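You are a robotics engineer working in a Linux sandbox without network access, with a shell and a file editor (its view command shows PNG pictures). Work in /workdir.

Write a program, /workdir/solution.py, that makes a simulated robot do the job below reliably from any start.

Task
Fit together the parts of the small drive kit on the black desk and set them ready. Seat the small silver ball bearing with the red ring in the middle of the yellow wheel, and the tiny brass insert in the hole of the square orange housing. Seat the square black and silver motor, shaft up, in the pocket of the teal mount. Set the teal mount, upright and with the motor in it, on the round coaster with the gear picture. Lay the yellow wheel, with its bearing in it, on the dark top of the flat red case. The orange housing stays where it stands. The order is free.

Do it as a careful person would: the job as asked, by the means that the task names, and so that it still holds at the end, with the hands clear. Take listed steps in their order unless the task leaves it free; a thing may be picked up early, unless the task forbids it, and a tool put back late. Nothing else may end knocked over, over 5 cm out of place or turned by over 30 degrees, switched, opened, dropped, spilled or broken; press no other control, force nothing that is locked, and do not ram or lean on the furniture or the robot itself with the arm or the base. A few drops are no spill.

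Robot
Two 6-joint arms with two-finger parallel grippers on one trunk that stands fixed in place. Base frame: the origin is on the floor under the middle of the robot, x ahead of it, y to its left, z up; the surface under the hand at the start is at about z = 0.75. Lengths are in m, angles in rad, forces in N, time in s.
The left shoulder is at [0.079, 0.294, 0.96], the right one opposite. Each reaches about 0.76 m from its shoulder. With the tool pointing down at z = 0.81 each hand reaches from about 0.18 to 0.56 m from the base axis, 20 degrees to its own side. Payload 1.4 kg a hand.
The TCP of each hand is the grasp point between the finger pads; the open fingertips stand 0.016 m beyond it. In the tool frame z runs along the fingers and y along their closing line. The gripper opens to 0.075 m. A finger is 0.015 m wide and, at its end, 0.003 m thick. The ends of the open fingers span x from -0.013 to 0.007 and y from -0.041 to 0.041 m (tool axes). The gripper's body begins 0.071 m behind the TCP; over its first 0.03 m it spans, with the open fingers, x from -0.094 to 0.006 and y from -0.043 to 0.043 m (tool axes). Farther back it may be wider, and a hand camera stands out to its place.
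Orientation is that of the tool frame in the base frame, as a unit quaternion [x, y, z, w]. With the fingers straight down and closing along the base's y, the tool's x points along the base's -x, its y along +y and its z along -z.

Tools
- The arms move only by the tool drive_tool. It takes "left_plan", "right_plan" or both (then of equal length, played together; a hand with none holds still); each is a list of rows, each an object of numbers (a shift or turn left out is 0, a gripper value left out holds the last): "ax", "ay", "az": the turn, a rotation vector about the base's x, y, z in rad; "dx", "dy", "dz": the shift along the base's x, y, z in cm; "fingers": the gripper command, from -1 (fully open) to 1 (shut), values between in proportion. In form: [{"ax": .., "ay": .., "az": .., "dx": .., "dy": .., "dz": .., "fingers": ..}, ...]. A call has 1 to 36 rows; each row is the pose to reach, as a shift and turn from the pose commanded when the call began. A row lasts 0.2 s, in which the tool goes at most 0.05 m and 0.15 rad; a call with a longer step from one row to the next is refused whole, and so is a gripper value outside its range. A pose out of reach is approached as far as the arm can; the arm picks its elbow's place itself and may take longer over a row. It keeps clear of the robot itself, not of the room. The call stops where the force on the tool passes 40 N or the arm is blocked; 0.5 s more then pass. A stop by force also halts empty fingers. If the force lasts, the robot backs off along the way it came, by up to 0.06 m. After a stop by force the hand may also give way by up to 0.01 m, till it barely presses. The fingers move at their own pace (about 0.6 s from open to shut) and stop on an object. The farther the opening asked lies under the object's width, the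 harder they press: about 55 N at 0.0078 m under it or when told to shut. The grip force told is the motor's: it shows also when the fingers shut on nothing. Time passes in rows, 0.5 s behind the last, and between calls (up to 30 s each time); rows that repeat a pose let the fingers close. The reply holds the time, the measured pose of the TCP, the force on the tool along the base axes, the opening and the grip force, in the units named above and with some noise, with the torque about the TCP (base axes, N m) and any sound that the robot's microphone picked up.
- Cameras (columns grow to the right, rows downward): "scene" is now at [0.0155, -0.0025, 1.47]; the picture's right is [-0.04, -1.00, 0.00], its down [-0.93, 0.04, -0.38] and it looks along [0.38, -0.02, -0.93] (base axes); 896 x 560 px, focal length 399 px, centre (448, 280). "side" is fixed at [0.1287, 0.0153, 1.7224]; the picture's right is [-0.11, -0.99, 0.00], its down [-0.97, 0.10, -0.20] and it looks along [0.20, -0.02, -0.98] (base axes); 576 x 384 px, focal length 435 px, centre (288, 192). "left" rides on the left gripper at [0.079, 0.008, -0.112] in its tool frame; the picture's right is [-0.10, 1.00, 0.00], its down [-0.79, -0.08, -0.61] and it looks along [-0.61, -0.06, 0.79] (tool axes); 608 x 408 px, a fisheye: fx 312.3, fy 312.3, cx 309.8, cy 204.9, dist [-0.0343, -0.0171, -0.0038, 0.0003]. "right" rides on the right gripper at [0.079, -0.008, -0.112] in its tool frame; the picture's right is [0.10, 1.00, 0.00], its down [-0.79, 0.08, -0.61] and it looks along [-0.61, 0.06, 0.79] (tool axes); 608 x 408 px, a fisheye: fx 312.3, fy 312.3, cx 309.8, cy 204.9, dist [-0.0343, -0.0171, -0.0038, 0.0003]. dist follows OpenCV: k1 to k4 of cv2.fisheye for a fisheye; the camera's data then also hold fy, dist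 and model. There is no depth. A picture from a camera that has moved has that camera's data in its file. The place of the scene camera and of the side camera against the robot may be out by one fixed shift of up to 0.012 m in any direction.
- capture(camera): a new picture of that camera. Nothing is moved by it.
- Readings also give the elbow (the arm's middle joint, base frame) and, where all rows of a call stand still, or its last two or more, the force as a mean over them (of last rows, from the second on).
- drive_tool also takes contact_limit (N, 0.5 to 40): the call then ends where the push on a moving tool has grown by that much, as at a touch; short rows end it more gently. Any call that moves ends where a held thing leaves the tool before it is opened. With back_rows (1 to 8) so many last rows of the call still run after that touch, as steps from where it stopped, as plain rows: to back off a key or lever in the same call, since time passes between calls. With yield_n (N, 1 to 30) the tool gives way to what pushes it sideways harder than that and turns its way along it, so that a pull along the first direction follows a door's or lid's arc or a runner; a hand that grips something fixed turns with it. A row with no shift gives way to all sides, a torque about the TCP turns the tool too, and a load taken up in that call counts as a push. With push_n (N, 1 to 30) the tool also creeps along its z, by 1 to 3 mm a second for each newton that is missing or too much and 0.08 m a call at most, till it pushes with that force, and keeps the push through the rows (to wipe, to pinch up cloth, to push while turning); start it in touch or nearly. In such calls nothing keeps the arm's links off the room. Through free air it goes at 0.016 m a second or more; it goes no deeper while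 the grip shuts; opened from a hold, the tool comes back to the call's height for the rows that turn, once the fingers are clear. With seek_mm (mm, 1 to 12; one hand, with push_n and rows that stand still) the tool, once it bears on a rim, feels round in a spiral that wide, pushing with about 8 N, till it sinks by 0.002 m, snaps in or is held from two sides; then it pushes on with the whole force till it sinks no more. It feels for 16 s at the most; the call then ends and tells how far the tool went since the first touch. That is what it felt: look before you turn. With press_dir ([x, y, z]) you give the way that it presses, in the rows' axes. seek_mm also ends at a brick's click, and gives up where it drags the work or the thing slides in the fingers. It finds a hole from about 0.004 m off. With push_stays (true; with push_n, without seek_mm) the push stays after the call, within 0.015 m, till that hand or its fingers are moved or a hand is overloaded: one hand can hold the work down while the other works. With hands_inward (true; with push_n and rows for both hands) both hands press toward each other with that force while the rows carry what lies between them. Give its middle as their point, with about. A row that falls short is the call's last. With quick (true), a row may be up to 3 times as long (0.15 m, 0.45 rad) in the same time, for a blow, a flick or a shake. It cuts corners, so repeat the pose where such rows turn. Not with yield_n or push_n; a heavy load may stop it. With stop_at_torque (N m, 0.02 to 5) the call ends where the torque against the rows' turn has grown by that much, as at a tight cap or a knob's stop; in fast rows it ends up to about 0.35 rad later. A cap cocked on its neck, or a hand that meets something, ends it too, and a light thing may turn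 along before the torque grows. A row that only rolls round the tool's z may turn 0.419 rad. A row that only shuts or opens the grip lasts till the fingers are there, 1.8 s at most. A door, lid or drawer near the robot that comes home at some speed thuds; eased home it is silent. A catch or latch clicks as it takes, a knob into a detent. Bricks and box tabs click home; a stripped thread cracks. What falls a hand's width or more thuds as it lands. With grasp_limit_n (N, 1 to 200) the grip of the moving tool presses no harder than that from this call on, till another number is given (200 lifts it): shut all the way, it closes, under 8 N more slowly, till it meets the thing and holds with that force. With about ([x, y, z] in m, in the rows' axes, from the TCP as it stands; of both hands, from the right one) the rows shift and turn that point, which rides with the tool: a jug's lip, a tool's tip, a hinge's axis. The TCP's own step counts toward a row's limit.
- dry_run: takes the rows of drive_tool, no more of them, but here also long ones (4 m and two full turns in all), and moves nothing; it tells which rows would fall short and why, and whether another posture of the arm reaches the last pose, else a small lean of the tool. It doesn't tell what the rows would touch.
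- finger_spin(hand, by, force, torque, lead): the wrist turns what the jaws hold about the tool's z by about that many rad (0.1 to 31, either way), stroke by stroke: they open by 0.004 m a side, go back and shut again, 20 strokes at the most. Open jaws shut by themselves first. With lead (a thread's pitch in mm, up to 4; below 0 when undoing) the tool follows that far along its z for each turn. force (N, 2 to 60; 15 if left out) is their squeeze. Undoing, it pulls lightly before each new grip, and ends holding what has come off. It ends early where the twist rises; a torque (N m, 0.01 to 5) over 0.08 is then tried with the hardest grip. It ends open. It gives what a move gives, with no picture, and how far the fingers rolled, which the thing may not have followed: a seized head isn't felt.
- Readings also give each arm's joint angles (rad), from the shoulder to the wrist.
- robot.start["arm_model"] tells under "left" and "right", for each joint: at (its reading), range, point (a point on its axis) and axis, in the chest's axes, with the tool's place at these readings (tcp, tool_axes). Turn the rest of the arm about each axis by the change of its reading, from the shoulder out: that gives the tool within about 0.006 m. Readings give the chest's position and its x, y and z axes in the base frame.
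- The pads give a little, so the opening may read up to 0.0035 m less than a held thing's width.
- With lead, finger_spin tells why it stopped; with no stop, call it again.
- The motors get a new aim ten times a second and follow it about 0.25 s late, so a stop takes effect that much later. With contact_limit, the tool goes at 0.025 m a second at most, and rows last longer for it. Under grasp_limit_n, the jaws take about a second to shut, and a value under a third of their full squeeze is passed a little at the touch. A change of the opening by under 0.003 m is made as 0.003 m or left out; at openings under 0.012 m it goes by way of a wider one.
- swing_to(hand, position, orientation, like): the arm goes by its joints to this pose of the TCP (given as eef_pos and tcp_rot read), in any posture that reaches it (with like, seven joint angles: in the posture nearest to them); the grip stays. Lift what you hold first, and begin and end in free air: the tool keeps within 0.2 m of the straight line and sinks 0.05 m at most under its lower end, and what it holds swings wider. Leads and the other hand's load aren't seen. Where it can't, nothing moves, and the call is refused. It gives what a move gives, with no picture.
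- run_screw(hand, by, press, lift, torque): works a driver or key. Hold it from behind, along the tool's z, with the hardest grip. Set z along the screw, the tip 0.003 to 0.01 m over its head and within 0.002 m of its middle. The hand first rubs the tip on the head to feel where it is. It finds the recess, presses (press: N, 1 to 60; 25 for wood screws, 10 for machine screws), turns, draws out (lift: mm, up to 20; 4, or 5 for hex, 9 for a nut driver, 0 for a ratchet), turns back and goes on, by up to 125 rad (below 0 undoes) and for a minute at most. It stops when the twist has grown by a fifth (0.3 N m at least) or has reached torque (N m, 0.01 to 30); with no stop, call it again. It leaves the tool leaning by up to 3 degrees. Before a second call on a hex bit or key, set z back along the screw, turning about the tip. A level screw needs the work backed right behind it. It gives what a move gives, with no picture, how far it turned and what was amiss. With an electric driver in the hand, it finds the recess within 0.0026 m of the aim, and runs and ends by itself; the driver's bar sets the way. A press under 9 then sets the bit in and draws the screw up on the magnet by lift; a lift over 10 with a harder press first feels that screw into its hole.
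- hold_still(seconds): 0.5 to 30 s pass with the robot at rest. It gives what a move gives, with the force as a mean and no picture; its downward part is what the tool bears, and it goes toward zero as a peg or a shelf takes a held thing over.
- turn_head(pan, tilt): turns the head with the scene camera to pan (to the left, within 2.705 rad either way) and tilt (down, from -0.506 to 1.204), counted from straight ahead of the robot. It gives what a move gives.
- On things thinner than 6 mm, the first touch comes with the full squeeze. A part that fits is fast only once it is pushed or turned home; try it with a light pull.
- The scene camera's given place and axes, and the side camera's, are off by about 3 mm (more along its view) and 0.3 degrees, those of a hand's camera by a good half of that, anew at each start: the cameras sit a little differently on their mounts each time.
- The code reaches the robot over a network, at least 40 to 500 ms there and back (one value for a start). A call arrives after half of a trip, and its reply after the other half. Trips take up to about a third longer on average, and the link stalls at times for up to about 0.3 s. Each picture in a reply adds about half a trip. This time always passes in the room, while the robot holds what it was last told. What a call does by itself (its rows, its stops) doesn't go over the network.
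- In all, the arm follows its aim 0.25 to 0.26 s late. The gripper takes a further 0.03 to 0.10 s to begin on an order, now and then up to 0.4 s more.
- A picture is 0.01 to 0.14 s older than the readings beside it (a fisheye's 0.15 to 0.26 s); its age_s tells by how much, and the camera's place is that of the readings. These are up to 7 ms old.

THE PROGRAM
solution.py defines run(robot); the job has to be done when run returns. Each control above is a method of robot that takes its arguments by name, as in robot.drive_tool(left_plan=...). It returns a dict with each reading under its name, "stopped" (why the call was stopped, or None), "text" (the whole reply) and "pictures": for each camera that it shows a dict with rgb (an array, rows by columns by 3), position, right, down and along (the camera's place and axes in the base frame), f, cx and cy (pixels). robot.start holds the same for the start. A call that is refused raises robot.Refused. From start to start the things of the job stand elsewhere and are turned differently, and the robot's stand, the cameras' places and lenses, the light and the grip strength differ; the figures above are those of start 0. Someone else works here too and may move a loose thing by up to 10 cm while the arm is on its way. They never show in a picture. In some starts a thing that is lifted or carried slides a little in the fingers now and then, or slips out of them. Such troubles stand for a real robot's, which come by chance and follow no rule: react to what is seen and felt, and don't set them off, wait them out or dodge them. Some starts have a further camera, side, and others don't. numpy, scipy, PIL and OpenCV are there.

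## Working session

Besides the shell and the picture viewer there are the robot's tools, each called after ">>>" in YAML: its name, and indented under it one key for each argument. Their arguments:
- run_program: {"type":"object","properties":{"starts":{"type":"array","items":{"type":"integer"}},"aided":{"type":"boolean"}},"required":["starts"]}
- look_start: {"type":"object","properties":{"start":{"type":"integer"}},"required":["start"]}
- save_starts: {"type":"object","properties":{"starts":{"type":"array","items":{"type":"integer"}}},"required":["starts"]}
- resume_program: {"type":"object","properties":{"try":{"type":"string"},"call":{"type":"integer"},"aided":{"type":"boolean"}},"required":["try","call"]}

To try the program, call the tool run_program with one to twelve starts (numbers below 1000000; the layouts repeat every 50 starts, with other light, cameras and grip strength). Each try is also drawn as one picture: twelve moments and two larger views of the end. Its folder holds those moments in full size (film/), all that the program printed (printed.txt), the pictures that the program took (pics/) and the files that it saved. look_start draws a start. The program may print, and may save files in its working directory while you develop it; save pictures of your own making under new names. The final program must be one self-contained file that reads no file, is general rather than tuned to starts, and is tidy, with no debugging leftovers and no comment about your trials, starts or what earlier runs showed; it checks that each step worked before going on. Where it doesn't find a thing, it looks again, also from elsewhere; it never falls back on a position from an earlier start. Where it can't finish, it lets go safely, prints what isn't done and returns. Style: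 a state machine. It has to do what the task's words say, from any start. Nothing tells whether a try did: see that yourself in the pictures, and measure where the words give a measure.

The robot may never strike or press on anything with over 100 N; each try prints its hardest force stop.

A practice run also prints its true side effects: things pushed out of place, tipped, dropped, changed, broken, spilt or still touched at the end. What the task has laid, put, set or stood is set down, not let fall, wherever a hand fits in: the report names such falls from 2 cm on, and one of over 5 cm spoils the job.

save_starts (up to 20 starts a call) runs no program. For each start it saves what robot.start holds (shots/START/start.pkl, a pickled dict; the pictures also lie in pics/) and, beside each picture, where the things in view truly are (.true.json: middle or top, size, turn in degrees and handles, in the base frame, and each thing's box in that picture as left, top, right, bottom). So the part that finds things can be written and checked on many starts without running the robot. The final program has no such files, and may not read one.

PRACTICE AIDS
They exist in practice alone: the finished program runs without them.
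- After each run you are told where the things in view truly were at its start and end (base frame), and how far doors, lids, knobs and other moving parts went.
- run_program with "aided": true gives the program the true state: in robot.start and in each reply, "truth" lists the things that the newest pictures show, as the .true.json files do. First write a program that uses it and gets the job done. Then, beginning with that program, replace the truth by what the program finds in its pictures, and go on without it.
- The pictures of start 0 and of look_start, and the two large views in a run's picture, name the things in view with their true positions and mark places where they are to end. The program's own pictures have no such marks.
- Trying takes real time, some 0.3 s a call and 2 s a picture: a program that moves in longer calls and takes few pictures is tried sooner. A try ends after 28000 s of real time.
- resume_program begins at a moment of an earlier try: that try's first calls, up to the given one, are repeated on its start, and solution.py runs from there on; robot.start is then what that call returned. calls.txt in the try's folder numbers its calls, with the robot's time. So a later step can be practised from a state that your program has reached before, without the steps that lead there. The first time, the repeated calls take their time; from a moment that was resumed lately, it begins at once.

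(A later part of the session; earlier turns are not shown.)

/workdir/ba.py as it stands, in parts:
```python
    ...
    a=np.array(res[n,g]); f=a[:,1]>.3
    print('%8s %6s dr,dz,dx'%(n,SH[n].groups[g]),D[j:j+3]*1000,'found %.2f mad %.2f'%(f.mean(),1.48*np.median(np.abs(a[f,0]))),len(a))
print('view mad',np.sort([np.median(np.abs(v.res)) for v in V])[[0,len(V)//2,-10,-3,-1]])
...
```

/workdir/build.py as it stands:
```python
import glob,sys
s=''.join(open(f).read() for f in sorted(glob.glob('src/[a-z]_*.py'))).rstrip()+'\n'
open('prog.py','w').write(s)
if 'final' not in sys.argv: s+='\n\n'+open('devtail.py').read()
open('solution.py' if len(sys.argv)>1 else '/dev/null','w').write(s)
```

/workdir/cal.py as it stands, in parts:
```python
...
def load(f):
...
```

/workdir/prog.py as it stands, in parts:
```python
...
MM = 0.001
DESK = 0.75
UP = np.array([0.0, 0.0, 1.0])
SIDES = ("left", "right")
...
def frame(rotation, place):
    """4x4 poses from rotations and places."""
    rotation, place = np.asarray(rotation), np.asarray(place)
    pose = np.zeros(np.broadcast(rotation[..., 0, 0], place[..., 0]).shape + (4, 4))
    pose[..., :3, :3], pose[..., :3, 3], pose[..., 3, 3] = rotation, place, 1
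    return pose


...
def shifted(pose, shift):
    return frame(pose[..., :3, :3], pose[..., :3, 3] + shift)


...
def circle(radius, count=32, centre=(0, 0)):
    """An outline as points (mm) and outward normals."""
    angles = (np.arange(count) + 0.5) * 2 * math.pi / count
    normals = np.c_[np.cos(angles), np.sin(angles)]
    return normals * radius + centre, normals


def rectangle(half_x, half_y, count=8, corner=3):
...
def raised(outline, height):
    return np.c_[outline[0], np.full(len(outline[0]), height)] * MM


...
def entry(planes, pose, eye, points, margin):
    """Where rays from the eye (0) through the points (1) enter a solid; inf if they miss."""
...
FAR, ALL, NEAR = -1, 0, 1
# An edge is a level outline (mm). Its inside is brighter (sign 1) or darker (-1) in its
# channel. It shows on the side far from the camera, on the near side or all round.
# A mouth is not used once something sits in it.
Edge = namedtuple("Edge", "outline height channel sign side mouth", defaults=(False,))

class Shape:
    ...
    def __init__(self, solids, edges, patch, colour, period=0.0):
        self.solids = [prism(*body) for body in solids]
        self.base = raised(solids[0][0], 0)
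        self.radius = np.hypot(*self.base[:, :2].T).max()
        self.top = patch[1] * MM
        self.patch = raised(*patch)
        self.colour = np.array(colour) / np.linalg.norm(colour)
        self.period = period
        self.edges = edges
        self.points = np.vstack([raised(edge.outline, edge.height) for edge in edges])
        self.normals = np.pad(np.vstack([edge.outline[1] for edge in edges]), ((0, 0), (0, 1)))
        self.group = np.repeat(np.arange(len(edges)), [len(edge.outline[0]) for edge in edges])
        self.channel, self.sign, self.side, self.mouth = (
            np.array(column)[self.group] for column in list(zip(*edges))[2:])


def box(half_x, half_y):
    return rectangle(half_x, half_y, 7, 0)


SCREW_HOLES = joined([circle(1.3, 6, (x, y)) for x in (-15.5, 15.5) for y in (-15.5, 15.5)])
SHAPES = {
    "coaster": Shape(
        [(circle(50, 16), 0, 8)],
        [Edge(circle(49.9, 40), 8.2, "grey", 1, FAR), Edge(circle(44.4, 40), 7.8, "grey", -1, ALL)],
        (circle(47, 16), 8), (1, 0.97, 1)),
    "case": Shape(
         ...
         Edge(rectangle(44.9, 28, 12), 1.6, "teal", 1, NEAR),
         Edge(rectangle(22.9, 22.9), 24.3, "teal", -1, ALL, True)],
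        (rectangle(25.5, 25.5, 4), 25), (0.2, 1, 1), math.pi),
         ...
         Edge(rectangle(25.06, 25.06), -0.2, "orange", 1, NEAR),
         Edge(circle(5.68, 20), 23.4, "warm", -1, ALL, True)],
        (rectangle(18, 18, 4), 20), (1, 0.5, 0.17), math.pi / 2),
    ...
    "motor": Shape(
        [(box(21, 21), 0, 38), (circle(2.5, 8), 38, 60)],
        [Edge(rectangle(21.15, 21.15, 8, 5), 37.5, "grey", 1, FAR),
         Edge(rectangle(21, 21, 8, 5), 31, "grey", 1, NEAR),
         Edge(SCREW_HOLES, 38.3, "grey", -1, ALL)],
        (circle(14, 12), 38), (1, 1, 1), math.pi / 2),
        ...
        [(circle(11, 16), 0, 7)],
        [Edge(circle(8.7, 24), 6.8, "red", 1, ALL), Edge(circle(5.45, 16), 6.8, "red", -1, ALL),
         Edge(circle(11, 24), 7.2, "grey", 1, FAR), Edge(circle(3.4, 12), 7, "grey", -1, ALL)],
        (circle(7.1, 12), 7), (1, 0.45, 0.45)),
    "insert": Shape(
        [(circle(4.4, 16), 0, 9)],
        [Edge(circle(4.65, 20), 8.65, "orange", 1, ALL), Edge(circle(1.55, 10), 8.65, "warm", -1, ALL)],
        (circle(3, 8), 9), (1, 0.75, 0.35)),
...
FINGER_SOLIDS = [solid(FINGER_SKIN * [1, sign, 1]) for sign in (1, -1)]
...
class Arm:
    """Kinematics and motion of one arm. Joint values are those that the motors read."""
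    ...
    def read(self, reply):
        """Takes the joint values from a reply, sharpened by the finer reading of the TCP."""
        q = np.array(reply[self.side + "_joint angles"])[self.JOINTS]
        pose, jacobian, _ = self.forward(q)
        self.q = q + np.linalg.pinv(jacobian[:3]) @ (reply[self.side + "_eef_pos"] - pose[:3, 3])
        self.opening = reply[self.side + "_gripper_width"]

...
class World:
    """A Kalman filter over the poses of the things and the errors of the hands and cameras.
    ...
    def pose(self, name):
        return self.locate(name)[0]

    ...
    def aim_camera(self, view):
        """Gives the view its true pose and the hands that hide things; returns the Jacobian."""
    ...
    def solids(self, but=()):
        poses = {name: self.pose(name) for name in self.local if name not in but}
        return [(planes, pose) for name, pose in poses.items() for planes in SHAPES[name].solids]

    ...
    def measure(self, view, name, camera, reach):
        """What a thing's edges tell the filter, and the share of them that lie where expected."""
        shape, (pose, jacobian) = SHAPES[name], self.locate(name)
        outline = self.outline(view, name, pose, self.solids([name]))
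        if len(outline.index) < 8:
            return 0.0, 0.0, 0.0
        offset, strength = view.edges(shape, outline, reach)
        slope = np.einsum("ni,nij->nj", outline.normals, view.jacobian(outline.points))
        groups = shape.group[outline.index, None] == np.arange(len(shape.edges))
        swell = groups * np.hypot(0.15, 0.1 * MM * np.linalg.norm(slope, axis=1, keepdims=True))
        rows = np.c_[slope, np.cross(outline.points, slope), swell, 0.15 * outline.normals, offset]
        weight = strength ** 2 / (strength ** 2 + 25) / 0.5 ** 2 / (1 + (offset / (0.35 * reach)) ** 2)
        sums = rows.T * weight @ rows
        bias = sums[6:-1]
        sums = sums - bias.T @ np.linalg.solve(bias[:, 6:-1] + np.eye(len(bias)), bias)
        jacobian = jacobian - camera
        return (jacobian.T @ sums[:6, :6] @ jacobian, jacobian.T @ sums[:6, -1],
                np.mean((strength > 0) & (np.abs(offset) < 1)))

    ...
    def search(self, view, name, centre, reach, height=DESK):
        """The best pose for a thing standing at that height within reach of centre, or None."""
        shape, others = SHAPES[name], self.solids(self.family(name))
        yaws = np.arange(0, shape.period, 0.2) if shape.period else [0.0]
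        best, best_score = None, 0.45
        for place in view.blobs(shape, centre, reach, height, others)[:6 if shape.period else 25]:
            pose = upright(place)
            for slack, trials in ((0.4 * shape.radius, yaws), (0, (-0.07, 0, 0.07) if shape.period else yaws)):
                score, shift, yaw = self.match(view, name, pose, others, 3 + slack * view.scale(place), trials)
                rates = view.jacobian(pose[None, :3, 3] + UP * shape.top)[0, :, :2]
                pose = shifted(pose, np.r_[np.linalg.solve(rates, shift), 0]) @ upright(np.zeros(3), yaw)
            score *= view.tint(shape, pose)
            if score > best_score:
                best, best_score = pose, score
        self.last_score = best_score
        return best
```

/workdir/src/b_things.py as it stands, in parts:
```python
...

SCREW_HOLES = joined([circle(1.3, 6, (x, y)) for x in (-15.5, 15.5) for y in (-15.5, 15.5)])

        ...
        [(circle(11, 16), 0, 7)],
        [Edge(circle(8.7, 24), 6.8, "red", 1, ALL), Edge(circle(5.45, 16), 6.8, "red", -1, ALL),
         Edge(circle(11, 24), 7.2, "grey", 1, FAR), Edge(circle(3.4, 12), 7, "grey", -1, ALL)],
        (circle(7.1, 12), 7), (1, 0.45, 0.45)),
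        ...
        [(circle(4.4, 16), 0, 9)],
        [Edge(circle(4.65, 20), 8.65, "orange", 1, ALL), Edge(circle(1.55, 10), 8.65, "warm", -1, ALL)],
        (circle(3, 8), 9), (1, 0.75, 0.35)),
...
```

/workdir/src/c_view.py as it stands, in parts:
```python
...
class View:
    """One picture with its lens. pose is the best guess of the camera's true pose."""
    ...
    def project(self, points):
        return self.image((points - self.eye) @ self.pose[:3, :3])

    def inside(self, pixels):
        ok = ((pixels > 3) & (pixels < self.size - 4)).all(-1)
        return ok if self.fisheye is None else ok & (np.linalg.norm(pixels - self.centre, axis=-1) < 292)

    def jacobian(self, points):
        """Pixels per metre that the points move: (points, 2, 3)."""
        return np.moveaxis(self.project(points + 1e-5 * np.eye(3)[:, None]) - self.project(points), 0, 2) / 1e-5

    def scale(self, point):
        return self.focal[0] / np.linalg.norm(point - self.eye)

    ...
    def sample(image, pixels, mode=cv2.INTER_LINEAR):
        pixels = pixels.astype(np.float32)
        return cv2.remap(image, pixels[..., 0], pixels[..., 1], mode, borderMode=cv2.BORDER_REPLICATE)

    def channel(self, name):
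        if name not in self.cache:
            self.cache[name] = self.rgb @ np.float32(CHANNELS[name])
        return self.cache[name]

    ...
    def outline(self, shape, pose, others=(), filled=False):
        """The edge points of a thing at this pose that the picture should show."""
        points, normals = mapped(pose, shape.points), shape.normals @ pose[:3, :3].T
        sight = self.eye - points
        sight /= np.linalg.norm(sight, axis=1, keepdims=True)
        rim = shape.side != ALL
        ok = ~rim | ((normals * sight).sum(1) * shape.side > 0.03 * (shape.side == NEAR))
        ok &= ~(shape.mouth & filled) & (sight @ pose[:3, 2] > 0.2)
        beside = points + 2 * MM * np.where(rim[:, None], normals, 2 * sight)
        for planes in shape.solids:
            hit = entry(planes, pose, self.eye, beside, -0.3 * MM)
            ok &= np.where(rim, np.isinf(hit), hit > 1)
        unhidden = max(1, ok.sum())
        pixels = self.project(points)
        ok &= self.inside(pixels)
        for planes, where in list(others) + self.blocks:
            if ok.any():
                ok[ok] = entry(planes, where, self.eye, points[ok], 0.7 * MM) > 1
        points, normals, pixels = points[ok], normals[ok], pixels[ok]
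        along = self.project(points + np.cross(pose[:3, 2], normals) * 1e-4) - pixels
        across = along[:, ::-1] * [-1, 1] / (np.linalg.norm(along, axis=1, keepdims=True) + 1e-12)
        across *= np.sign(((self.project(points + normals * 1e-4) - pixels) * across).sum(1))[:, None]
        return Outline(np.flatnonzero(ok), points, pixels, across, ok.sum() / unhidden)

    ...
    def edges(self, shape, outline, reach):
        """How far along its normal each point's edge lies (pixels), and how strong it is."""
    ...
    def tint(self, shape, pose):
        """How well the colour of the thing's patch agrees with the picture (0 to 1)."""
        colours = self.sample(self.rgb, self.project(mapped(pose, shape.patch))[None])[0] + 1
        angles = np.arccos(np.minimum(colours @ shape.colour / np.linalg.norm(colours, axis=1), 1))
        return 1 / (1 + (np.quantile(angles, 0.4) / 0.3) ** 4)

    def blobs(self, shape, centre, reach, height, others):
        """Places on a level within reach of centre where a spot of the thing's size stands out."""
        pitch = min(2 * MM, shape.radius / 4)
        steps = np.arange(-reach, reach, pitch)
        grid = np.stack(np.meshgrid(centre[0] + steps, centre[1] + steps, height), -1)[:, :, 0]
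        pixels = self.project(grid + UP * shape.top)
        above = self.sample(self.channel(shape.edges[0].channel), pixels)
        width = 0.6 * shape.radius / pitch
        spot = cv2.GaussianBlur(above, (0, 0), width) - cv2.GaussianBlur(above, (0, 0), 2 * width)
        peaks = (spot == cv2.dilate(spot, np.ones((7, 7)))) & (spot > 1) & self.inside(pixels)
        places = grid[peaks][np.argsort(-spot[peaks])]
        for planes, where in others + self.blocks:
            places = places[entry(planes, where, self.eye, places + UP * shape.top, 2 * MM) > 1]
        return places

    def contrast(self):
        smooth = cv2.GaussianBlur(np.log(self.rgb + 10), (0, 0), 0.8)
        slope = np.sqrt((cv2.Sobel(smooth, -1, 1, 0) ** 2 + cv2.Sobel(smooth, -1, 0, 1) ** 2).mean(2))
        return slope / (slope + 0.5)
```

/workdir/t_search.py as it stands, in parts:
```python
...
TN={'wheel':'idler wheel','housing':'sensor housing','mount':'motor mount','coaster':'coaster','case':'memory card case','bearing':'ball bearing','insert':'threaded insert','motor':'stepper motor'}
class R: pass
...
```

View /workdir/v/a.png

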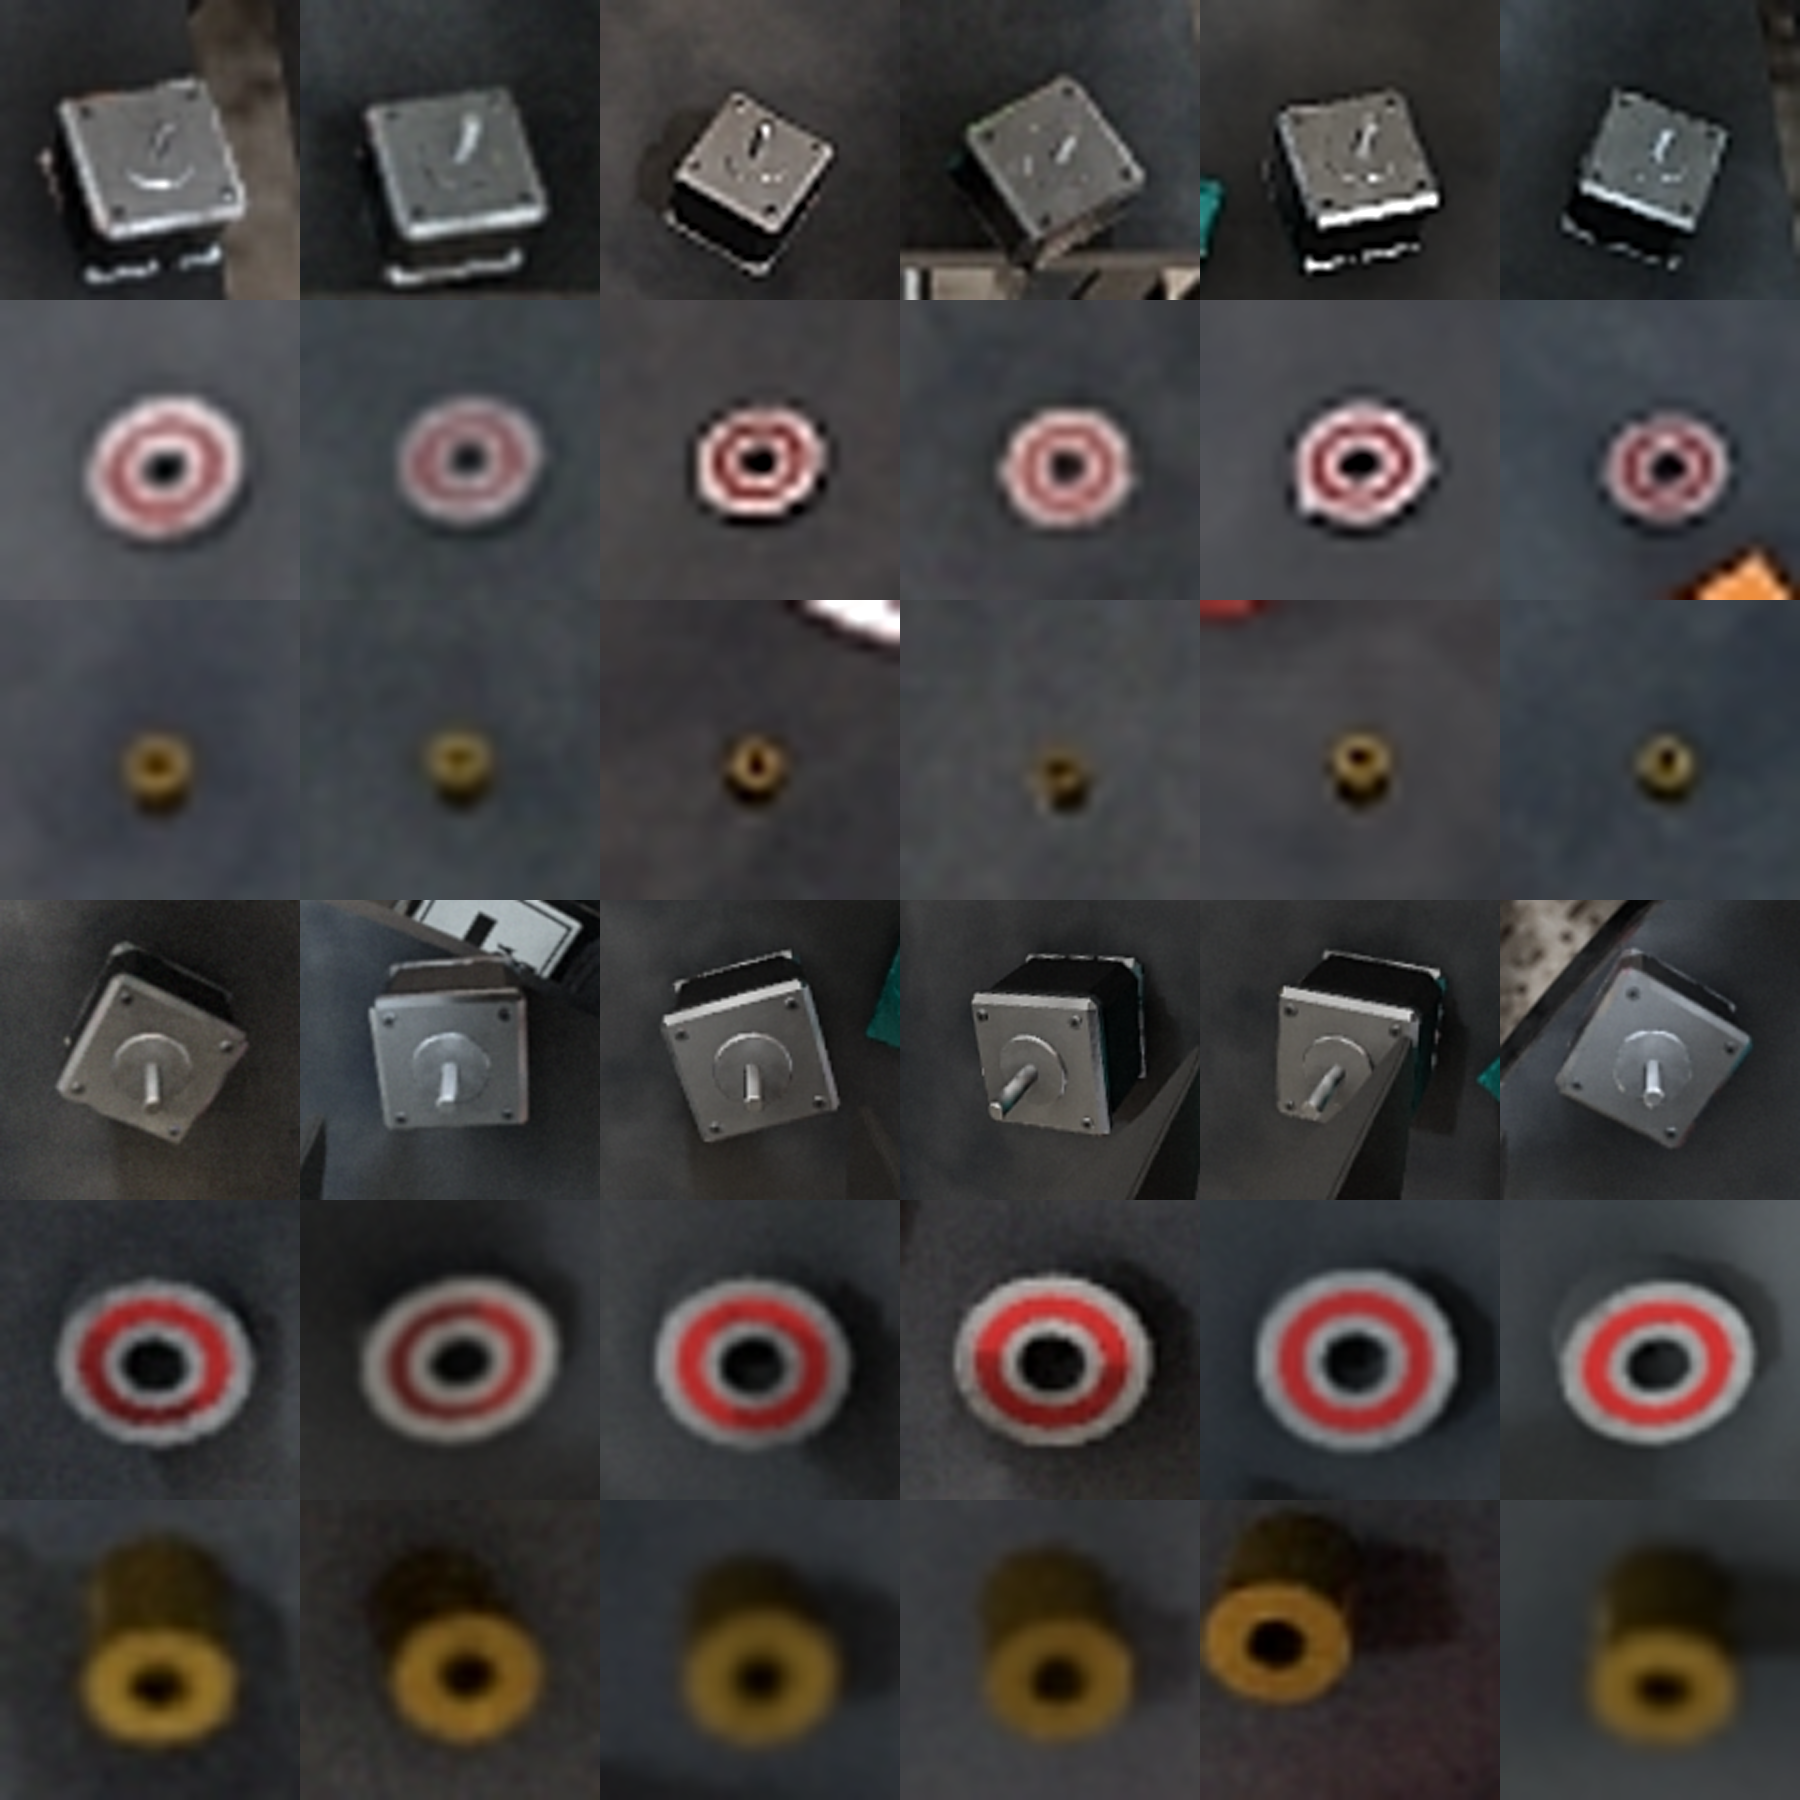

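```bash
cd /workdir && export OMP_NUM_THREADS=1 OPENBLAS_NUM_THREADS=1 && python - <<'E'
s=open('src/b_things.py').read()
s=s.replace('''# channel. It shows on the side far from the camera, on the near side or all round.
# A mouth is not used once something sits in it.
Edge = namedtuple("Edge", "outline height channel sign side mouth", defaults=(False,))''','''# channel. It shows on the side far from the camera, on the near side or all round. A fine
# edge is used from close by only, and a mouth only while nothing sits in it.
Edge = namedtuple("Edge", "outline height channel sign side fine mouth", defaults=(False, False))''')
s=s.replace("self.channel, self.sign, self.side, self.mouth = (","self.channel, self.sign, self.side, self.fine, self.mouth = (")
s=s.replace('"teal", -1, ALL, True)','"teal", -1, ALL, mouth=True)').replace('"warm", -1, ALL, True)','"warm", -1, ALL, mouth=True)')
s=s.replace('''        [(box(21, 21), 0, 38), (circle(2.5, 8), 38, 60)],
        [Edge(rectangle(21.15, 21.15, 8, 5), 37.5, "grey", 1, FAR),
         Edge(rectangle(21, 21, 8, 5), 31, "grey", 1, NEAR),
         Edge(SCREW_HOLES, 38.3, "grey", -1, ALL)],''','''        [(box(21, 21), 0, 34.4), (box(19.5, 19.5), 34.4, 38), (circle(2.5, 8), 38, 60)],
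        [Edge(rectangle(21.15, 21.15, 10, 5), 34.4, "grey", 1, ALL),
         Edge(rectangle(19.5, 19.5, 10, 4), 38, "grey", 1, FAR),
         Edge(SCREW_HOLES, 38.3, "grey", -1, ALL, fine=True)],''')
s=s.replace('Edge(circle(5.45, 16), 6.8, "red", -1, ALL),','Edge(circle(5.45, 16), 6.8, "red", -1, ALL, fine=True),')
s=s.replace('Edge(circle(11, 24), 7.2, "grey", 1, FAR)','Edge(circle(11, 24), 7.0, "grey", 1, ALL)')
s=s.replace('Edge(circle(1.55, 10), 8.65, "warm", -1, ALL)]','Edge(circle(1.55, 10), 8.65, "warm", -1, ALL, fine=True)]')
s=s.replace("(circle(7.1, 12), 7), (1, 0.45, 0.45))","(circle(7.1, 12), 7), (1, 0.5, 0.5))")
s=s.replace("        self.base = raised(solids[0][0], 0)\n","        self.base = raised(solids[0][0], 0)\n        self.around = np.vstack([raised((solids[0][0][0] + gap * solids[0][0][1], None), 0) for gap in (5, 9)])\n")
open('src/b_things.py','w').write(s)
s=open('src/c_view.py').read()
s=s.replace("        ok &= ~(shape.mouth & filled) & (sight @ pose[:3, 2] > 0.2)\n","        ok &= ~(shape.mouth & filled) & ~(shape.fine & (self.scale(pose[:3, 3]) < 1 / MM)) & (sight @ pose[:3, 2] > 0.2)\n")
s=s.replace("        beside = points + 2 * MM * np.where(rim[:, None], normals, 2 * sight)\n","        beside = points + 2 * MM * np.where(rim[:, None], normals, sight)\n")
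a=s.index("    def blobs("); b=s.index("    def contrast(")
s=s[:a]+'''    def blobs(self, shape, centre, reach, height, others):
        """Places on a level, within reach of centre, where a spot of the thing's size stands out.

        Each comes with a merit (0 to 1) that is high where bare surface lies all round it.
        """
        pitch = min(2 * MM, shape.radius / 4)
        steps = np.arange(-reach, reach, pitch)
        grid = np.stack(np.meshgrid(centre[0] + steps, centre[1] + steps, height), -1)[:, :, 0]
        pixels = self.project(grid + UP * shape.top)
        shown = self.inside(pixels)
        if not shown.any():
            return []
        above = self.sample(self.channel(shape.edges[0].channel), pixels)
        width = 0.6 * shape.radius / pitch
        spot = cv2.GaussianBlur(above, (0, 0), width) - cv2.GaussianBlur(above, (0, 0), 2 * width)
        peaks = (spot == cv2.dilate(spot, np.ones((7, 7)))) & (spot > 1) & shown
        surface = np.median(self.sample(self.rgb, pixels)[shown], axis=0) + 1
        ring = raised(circle(shape.radius / MM + 5, 24), 0) + UP * shape.top
        found = []
        for place, strength in zip(grid[peaks], spot[peaks]):
            points, free = place + np.vstack([UP * shape.top, ring]), True
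            for planes, where in others + self.blocks:
                free = free & (entry(planes, where, self.eye, points, 2 * MM) > 1)
            free = free & self.inside(self.project(points))
            if free[0] and free.sum() > 6:
                colours = self.sample(self.rgb, self.project(points[free][1:])[None])[0]
                gain = colours.sum(1, keepdims=True) / surface.sum()
                bare = np.mean((gain[:, 0] < 1.7) & (np.linalg.norm(colours - gain * surface, axis=1) < 16))
                found.append((strength * bare ** 3, place, bare ** (3 if shape.radius < 15 * MM else 0.4)))
        return [candidate[1:] for candidate in sorted(found, key=lambda candidate: -candidate[0])]

'''+s[b:]
open('src/c_view.py','w').write(s)
s=open('src/b_things.py').read()
s=s.replace("        self.around = np.vstack([raised((solids[0][0][0] + gap * solids[0][0][1], None), 0) for gap in (5, 9)])\n","")
open('src/b_things.py','w').write(s)
s=open('src/e_world.py').read()
s=s.replace("for place in view.blobs(shape, centre, reach, height, others)[:6 if shape.period else 25]:","for place, merit in view.blobs(shape, centre, reach, height, others)[:8]:")
s=s.replace("score *= view.tint(shape, pose)","score *= merit * view.tint(shape, pose)")
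s=s.replace("(0.4 * shape.radius, yaws)","(0.5 * shape.radius, yaws)")
open('src/e_world.py','w').write(s)
E
python build.py && timeout 300 python t_search.py
cat > t3.py <<'E'
# residuals of each edge group against truth, from calibrated views
from prog import *; import pickle,cal,sys
np.set_printoptions(precision=2,suppress=True,linewidth=200)
V=pickle.load(open('V.pkl','rb'))
for n in sys.argv[1:]:
    sh=SHAPES[n]; rows={}
    for v in V:
        if n not in v.P: continue
        w=View('left',dict(rgb=v.rgb,position=v.p,right=v.R[:,0],down=v.R[:,1],along=v.R[:,2],f=v.f[0],fy=v.f[1],cx=v.c[0]+.5,cy=v.c[1]+.5,dist=v.k,model='fisheye'))
        T=frame(*v.P[n])
        if np.linalg.norm(T[:3,3]-v.p)>.26: continue
        Dd=v.R@v.R0.T; H=frame(Dd@v.Rt,v.p+Dd@(v.pt-v.p0)); w.blocks=[(pl,shifted(H,sg*H[:3,1]*v.wd/2)) for pl,sg in zip(FINGER_SOLIDS,(1,-1))]
        o=w.outline(sh,T)
        if len(o.index)<10: continue
        off,st=w.edges(sh,o,2.5); g=np.einsum('ni,nij->nj',o.normals,w.jacobian(o.points))/1000; N=sh.normals[o.index]@T[:3,:3].T
        for k in range(len(off)): rows.setdefault(sh.group[o.index[k]],[]).append((g[k]@N[k],g[k,2],off[k],st[k]))
    for k,r in sorted(rows.items()):
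        r=np.array(r); f=np.mean(r[:,3]>0); r=r[r[:,3]>0]; w=np.ones(len(r))
        for _ in range(8):
            x=np.linalg.lstsq(r[:,:2]*w[:,None],r[:,2]*w,rcond=None)[0]; e=r[:,2]-r[:,:2]@x; w=1/np.sqrt(1+(e/.4)**2)
        print(n,k,len(r),'found %.2f'%f,'dr,dz',x,'mad %.2f'%np.median(np.abs(e)),'raw mad %.2f'%np.median(np.abs(r[:,2])),'strength',np.median(r[:,3]).round(1))
E
timeout 300 python t3.py motor bearing insert wheel housing mount case coaster
```

```text
3 scene coas 0.92 3 | case 0.84 6 | moun 0.88 3 | hous 0.86 4 | whee 0.65 4 | moto 0.84 2 | bear 0.78 6 | inse 0.84 4 1.0s []
3 side coas 0.93 8 | case 0.84 4 | moun 0.65 9 | hous 0.87 7 | whee 0.75 7 | moto 0.76 358/-7** | bear 0.63 4 | inse 0.78 5 0.9s ['motor']
5 scene coas 0.91 4 | case 0.85 6 | moun 0.83 4 | hous 0.78 6 | whee 0.65 5 | moto 0.83 4 | bear 0.63 6 | inse 0.80 6 0.9s []
5 side coas 0.93 4 | case 0.89 2 | moun 0.84 4 | hous 0.91 3 | whee 0.73 2 | moto 0.91 5 | bear 0.85 0 | inse 0.85 1 0.8s []
10 scene coas 0.87 6 | case ----- ! | moun 0.83 4 | hous 0.83 5 | whee 0.77 3 | moto 0.89 6 | bear 0.79 6 | inse 0.80 5 0.8s []
10 side coas 0.93 4 | case 0.88 3 | moun 0.70 6 | hous 0.91 3 | whee 0.76 4 | moto 0.94 3 | bear 0.70 3 | inse 0.81 4 0.8s []
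16 scene coas 0.93 5 | case 0.82 6 | moun 0.78 4 | hous 0.84 5 | whee 0.75 5 | moto 0.82 7 | bear 0.76 4 | inse 0.76 4 0.9s []
16 side coas 0.93 1 | case 0.77 1 | moun 0.84 2 | hous 0.75 1 | whee 0.75 0 | moto 0.66 642/-28** | bear 0.68 0 | inse 0.82 1 0.9s []
23 scene coas 0.93 6 | case 0.85 6 | moun 0.82 5 | hous 0.87 4 | whee 0.72 4 | moto 0.89 5 | bear 0.79 7 | inse 0.80 4 0.9s []
23 side coas 0.80 7 | case 0.85 7 | moun 0.61 11 | hous 0.83 11 | whee 0.78 9 | moto 0.52 173/11** | bear 0.82 8 | inse 0.82 7 0.8s []
29 scene coas 0.93 9 | case 0.86 11 | moun 0.82 6 | hous 0.85 8 | whee 0.78 8 | moto 0.88 7 | bear 0.77 9 | inse 0.80 8 0.9s []
29 side coas 0.88 2 | case 0.89 2 | moun 0.76 4 | hous 0.88 3 | whee 0.65 3 | moto 0.58 329** | bear 0.77 3 | inse 0.84 3 0.9s []
motor 0 1100 found 1.00 dr,dz [-0.05  0.34] mad 0.29 raw mad 0.29 strength 31.2
motor 1 655 found 0.93 dr,dz [ 1.23 -2.59] mad 0.48 raw mad 0.73 strength 19.7
motor 2 762 found 0.99 dr,dz [-0.18  0.5 ] mad 0.23 raw mad 0.44 strength 20.1
bearing 0 965 found 1.00 dr,dz [-0.13 -0.01] mad 0.08 raw mad 0.19 strength 34.7
bearing 1 649 found 1.00 dr,dz [ 0.21 -0.1 ] mad 0.11 raw mad 0.29 strength 34.3
bearing 2 971 found 0.99 dr,dz [ 0.1  -0.09] mad 0.10 raw mad 0.15 strength 48.2
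bearing 3 487 found 1.00 dr,dz [ 0.15 -0.05] mad 0.13 raw mad 0.24 strength 56.4
insert 0 797 found 0.98 dr,dz [-0.06  0.01] mad 0.14 raw mad 0.15 strength 24.3
insert 1 403 found 0.99 dr,dz [0.02 0.22] mad 0.11 raw mad 0.18 strength 33.8
wheel 0 605 found 1.00 dr,dz [ 0.02 -0.04] mad 0.14 raw mad 0.14 strength 40.6
wheel 1 363 found 0.97 dr,dz [0.1  0.14] mad 0.35 raw mad 0.37 strength 34.1
wheel 2 730 found 0.97 dr,dz [ 0.04 -0.02] mad 0.21 raw mad 0.23 strength 32.8
housing 0 938 found 0.99 dr,dz [-0.   -0.07] mad 0.14 raw mad 0.14 strength 44.6
housing 1 573 found 0.97 dr,dz [0.06 0.05] mad 0.11 raw mad 0.11 strength 34.6
housing 2 990 found 0.99 dr,dz [ 0.05 -0.03] mad 0.16 raw mad 0.17 strength 34.5
mount 0 620 found 1.00 dr,dz [ 0.01 -0.13] mad 0.12 raw mad 0.14 strength 26.9
mount 1 876 found 0.99 dr,dz [ 0.03 -0.05] mad 0.16 raw mad 0.17 strength 25.7
mount 2 794 found 1.00 dr,dz [-0.02 -0.  ] mad 0.17 raw mad 0.17 strength 21.5
mount 3 1463 found 0.99 dr,dz [-0.02  0.04] mad 0.25 raw mad 0.26 strength 16.7
case 0 159 found 1.00 dr,dz [ 0.05 -0.24] mad 0.18 raw mad 0.17 strength 36.8
case 1 163 found 0.98 dr,dz [0.03 0.07] mad 0.18 raw mad 0.19 strength 25.2
case 2 518 found 0.98 dr,dz [0.09 0.06] mad 0.14 raw mad 0.17 strength 28.1
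coaster 0 789 found 1.00 dr,dz [-0.04 -0.04] mad 0.13 raw mad 0.13 strength 55.4
coaster 1 1244 found 1.00 dr,dz [0.1  0.11] mad 0.15 raw mad 0.19 strength 42.1
```

```bash
cd /workdir && export OMP_NUM_THREADS=1 OPENBLAS_NUM_THREADS=1 && python - <<'E'
s=open('src/b_things.py').read()
s=s.replace('''(box(19.5, 19.5), 34.4, 38)''','''(box(17, 17), 34.4, 38)''')
s=s.replace('''         Edge(rectangle(19.5, 19.5, 10, 4), 38, "grey", 1, FAR),
         Edge(SCREW_HOLES, 38.3,''','''         Edge(SCREW_HOLES, 38.7,''').replace("circle(1.3, 6,","circle(1.15, 6,").replace('rectangle(21.15, 21.15, 10, 5), 34.4','rectangle(21.1, 21.1, 10, 5), 34.7')
s=s.replace("circle(8.7, 24), 6.8","circle(8.6, 24), 6.8").replace("circle(5.45, 16), 6.8","circle(5.65, 16), 6.8").replace("circle(11, 24), 7.0","circle(11.1, 24), 6.9").replace("circle(3.4, 12), 7,","circle(3.55, 12), 6.9,").replace("circle(4.65, 20), 8.65","circle(4.6, 20), 8.7").replace("circle(1.55, 10), 8.65","circle(1.55, 10), 8.85")
open('src/b_things.py','w').write(s)
s=open('src/c_view.py').read()
s=s.replace("        ring = raised(circle(shape.radius / MM + 5, 24), 0) + UP * shape.top\n","        ring = raised(circle(shape.radius / MM + 5, 24), 0)\n")
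s=s.replace("            points, free = place + np.vstack([UP * shape.top, ring]), True\n","            beyond = (ring @ (place - self.eye) > 0)[:, None]\n            points, free = place + np.vstack([UP * shape.top, ring + beyond * UP * shape.top]), True\n")
open('src/c_view.py','w').write(s)
E
python build.py; timeout 300 python t3.py motor; cat > t4.py <<'E'
from t_search import *
L=pickle.load(open(f'runs/005_start10/log.pkl','rb'))
e=[e for e in L if e['kind']=='cap' and e['c']=='scene'][0]
T={t['name']:t for t in e['o']['truth']}
r=R(); r.start=L[0]['o']; W=World({h:Arm(r,h) for h in SIDES}); v=View('scene',e['o']['pictures']['scene']); W.aim_camera(v)
print(T[TN['case']]['centre'], v.blobs(SHAPES['case'],(.45,0),.36,DESK,[]))
E
python t4.py
```

```text
motor 0 1267 found 0.98 dr,dz [0.01 0.12] mad 0.30 raw mad 0.30 strength 28.9
motor 1 759 found 0.99 dr,dz [-0.05  0.1 ] mad 0.23 raw mad 0.23 strength 20.2
[0.579, 0.11, 0.76] [(array([0.452, 0.092, 0.75 ]), np.float64(0.9296671847748563)), (array([0.318, 0.162, 0.75 ]), np.float64(0.9296671847748563)), (array([ 0.242, -0.14 ,  0.75 ]), np.float64(0.9831202410986843)), (array([ 0.722, -0.152,  0.75 ]), np.float64(0.8060587887069276)), (array([ 0.502, -0.05 ,  0.75 ]), np.float64(1.0)), (array([ 0.23, -0.36,  0.75]), np.float64(0.8060587887069276)), (array([0.808, 0.006, 0.75 ]), np.float64(0.7825153116506842)), (array([ 0.432, -0.36 ,  0.75 ]), np.float64(0.4883593419305869)), (array([ 0.594, -0.36 ,  0.75 ]), np.float64(0.5743491774985174))]
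```

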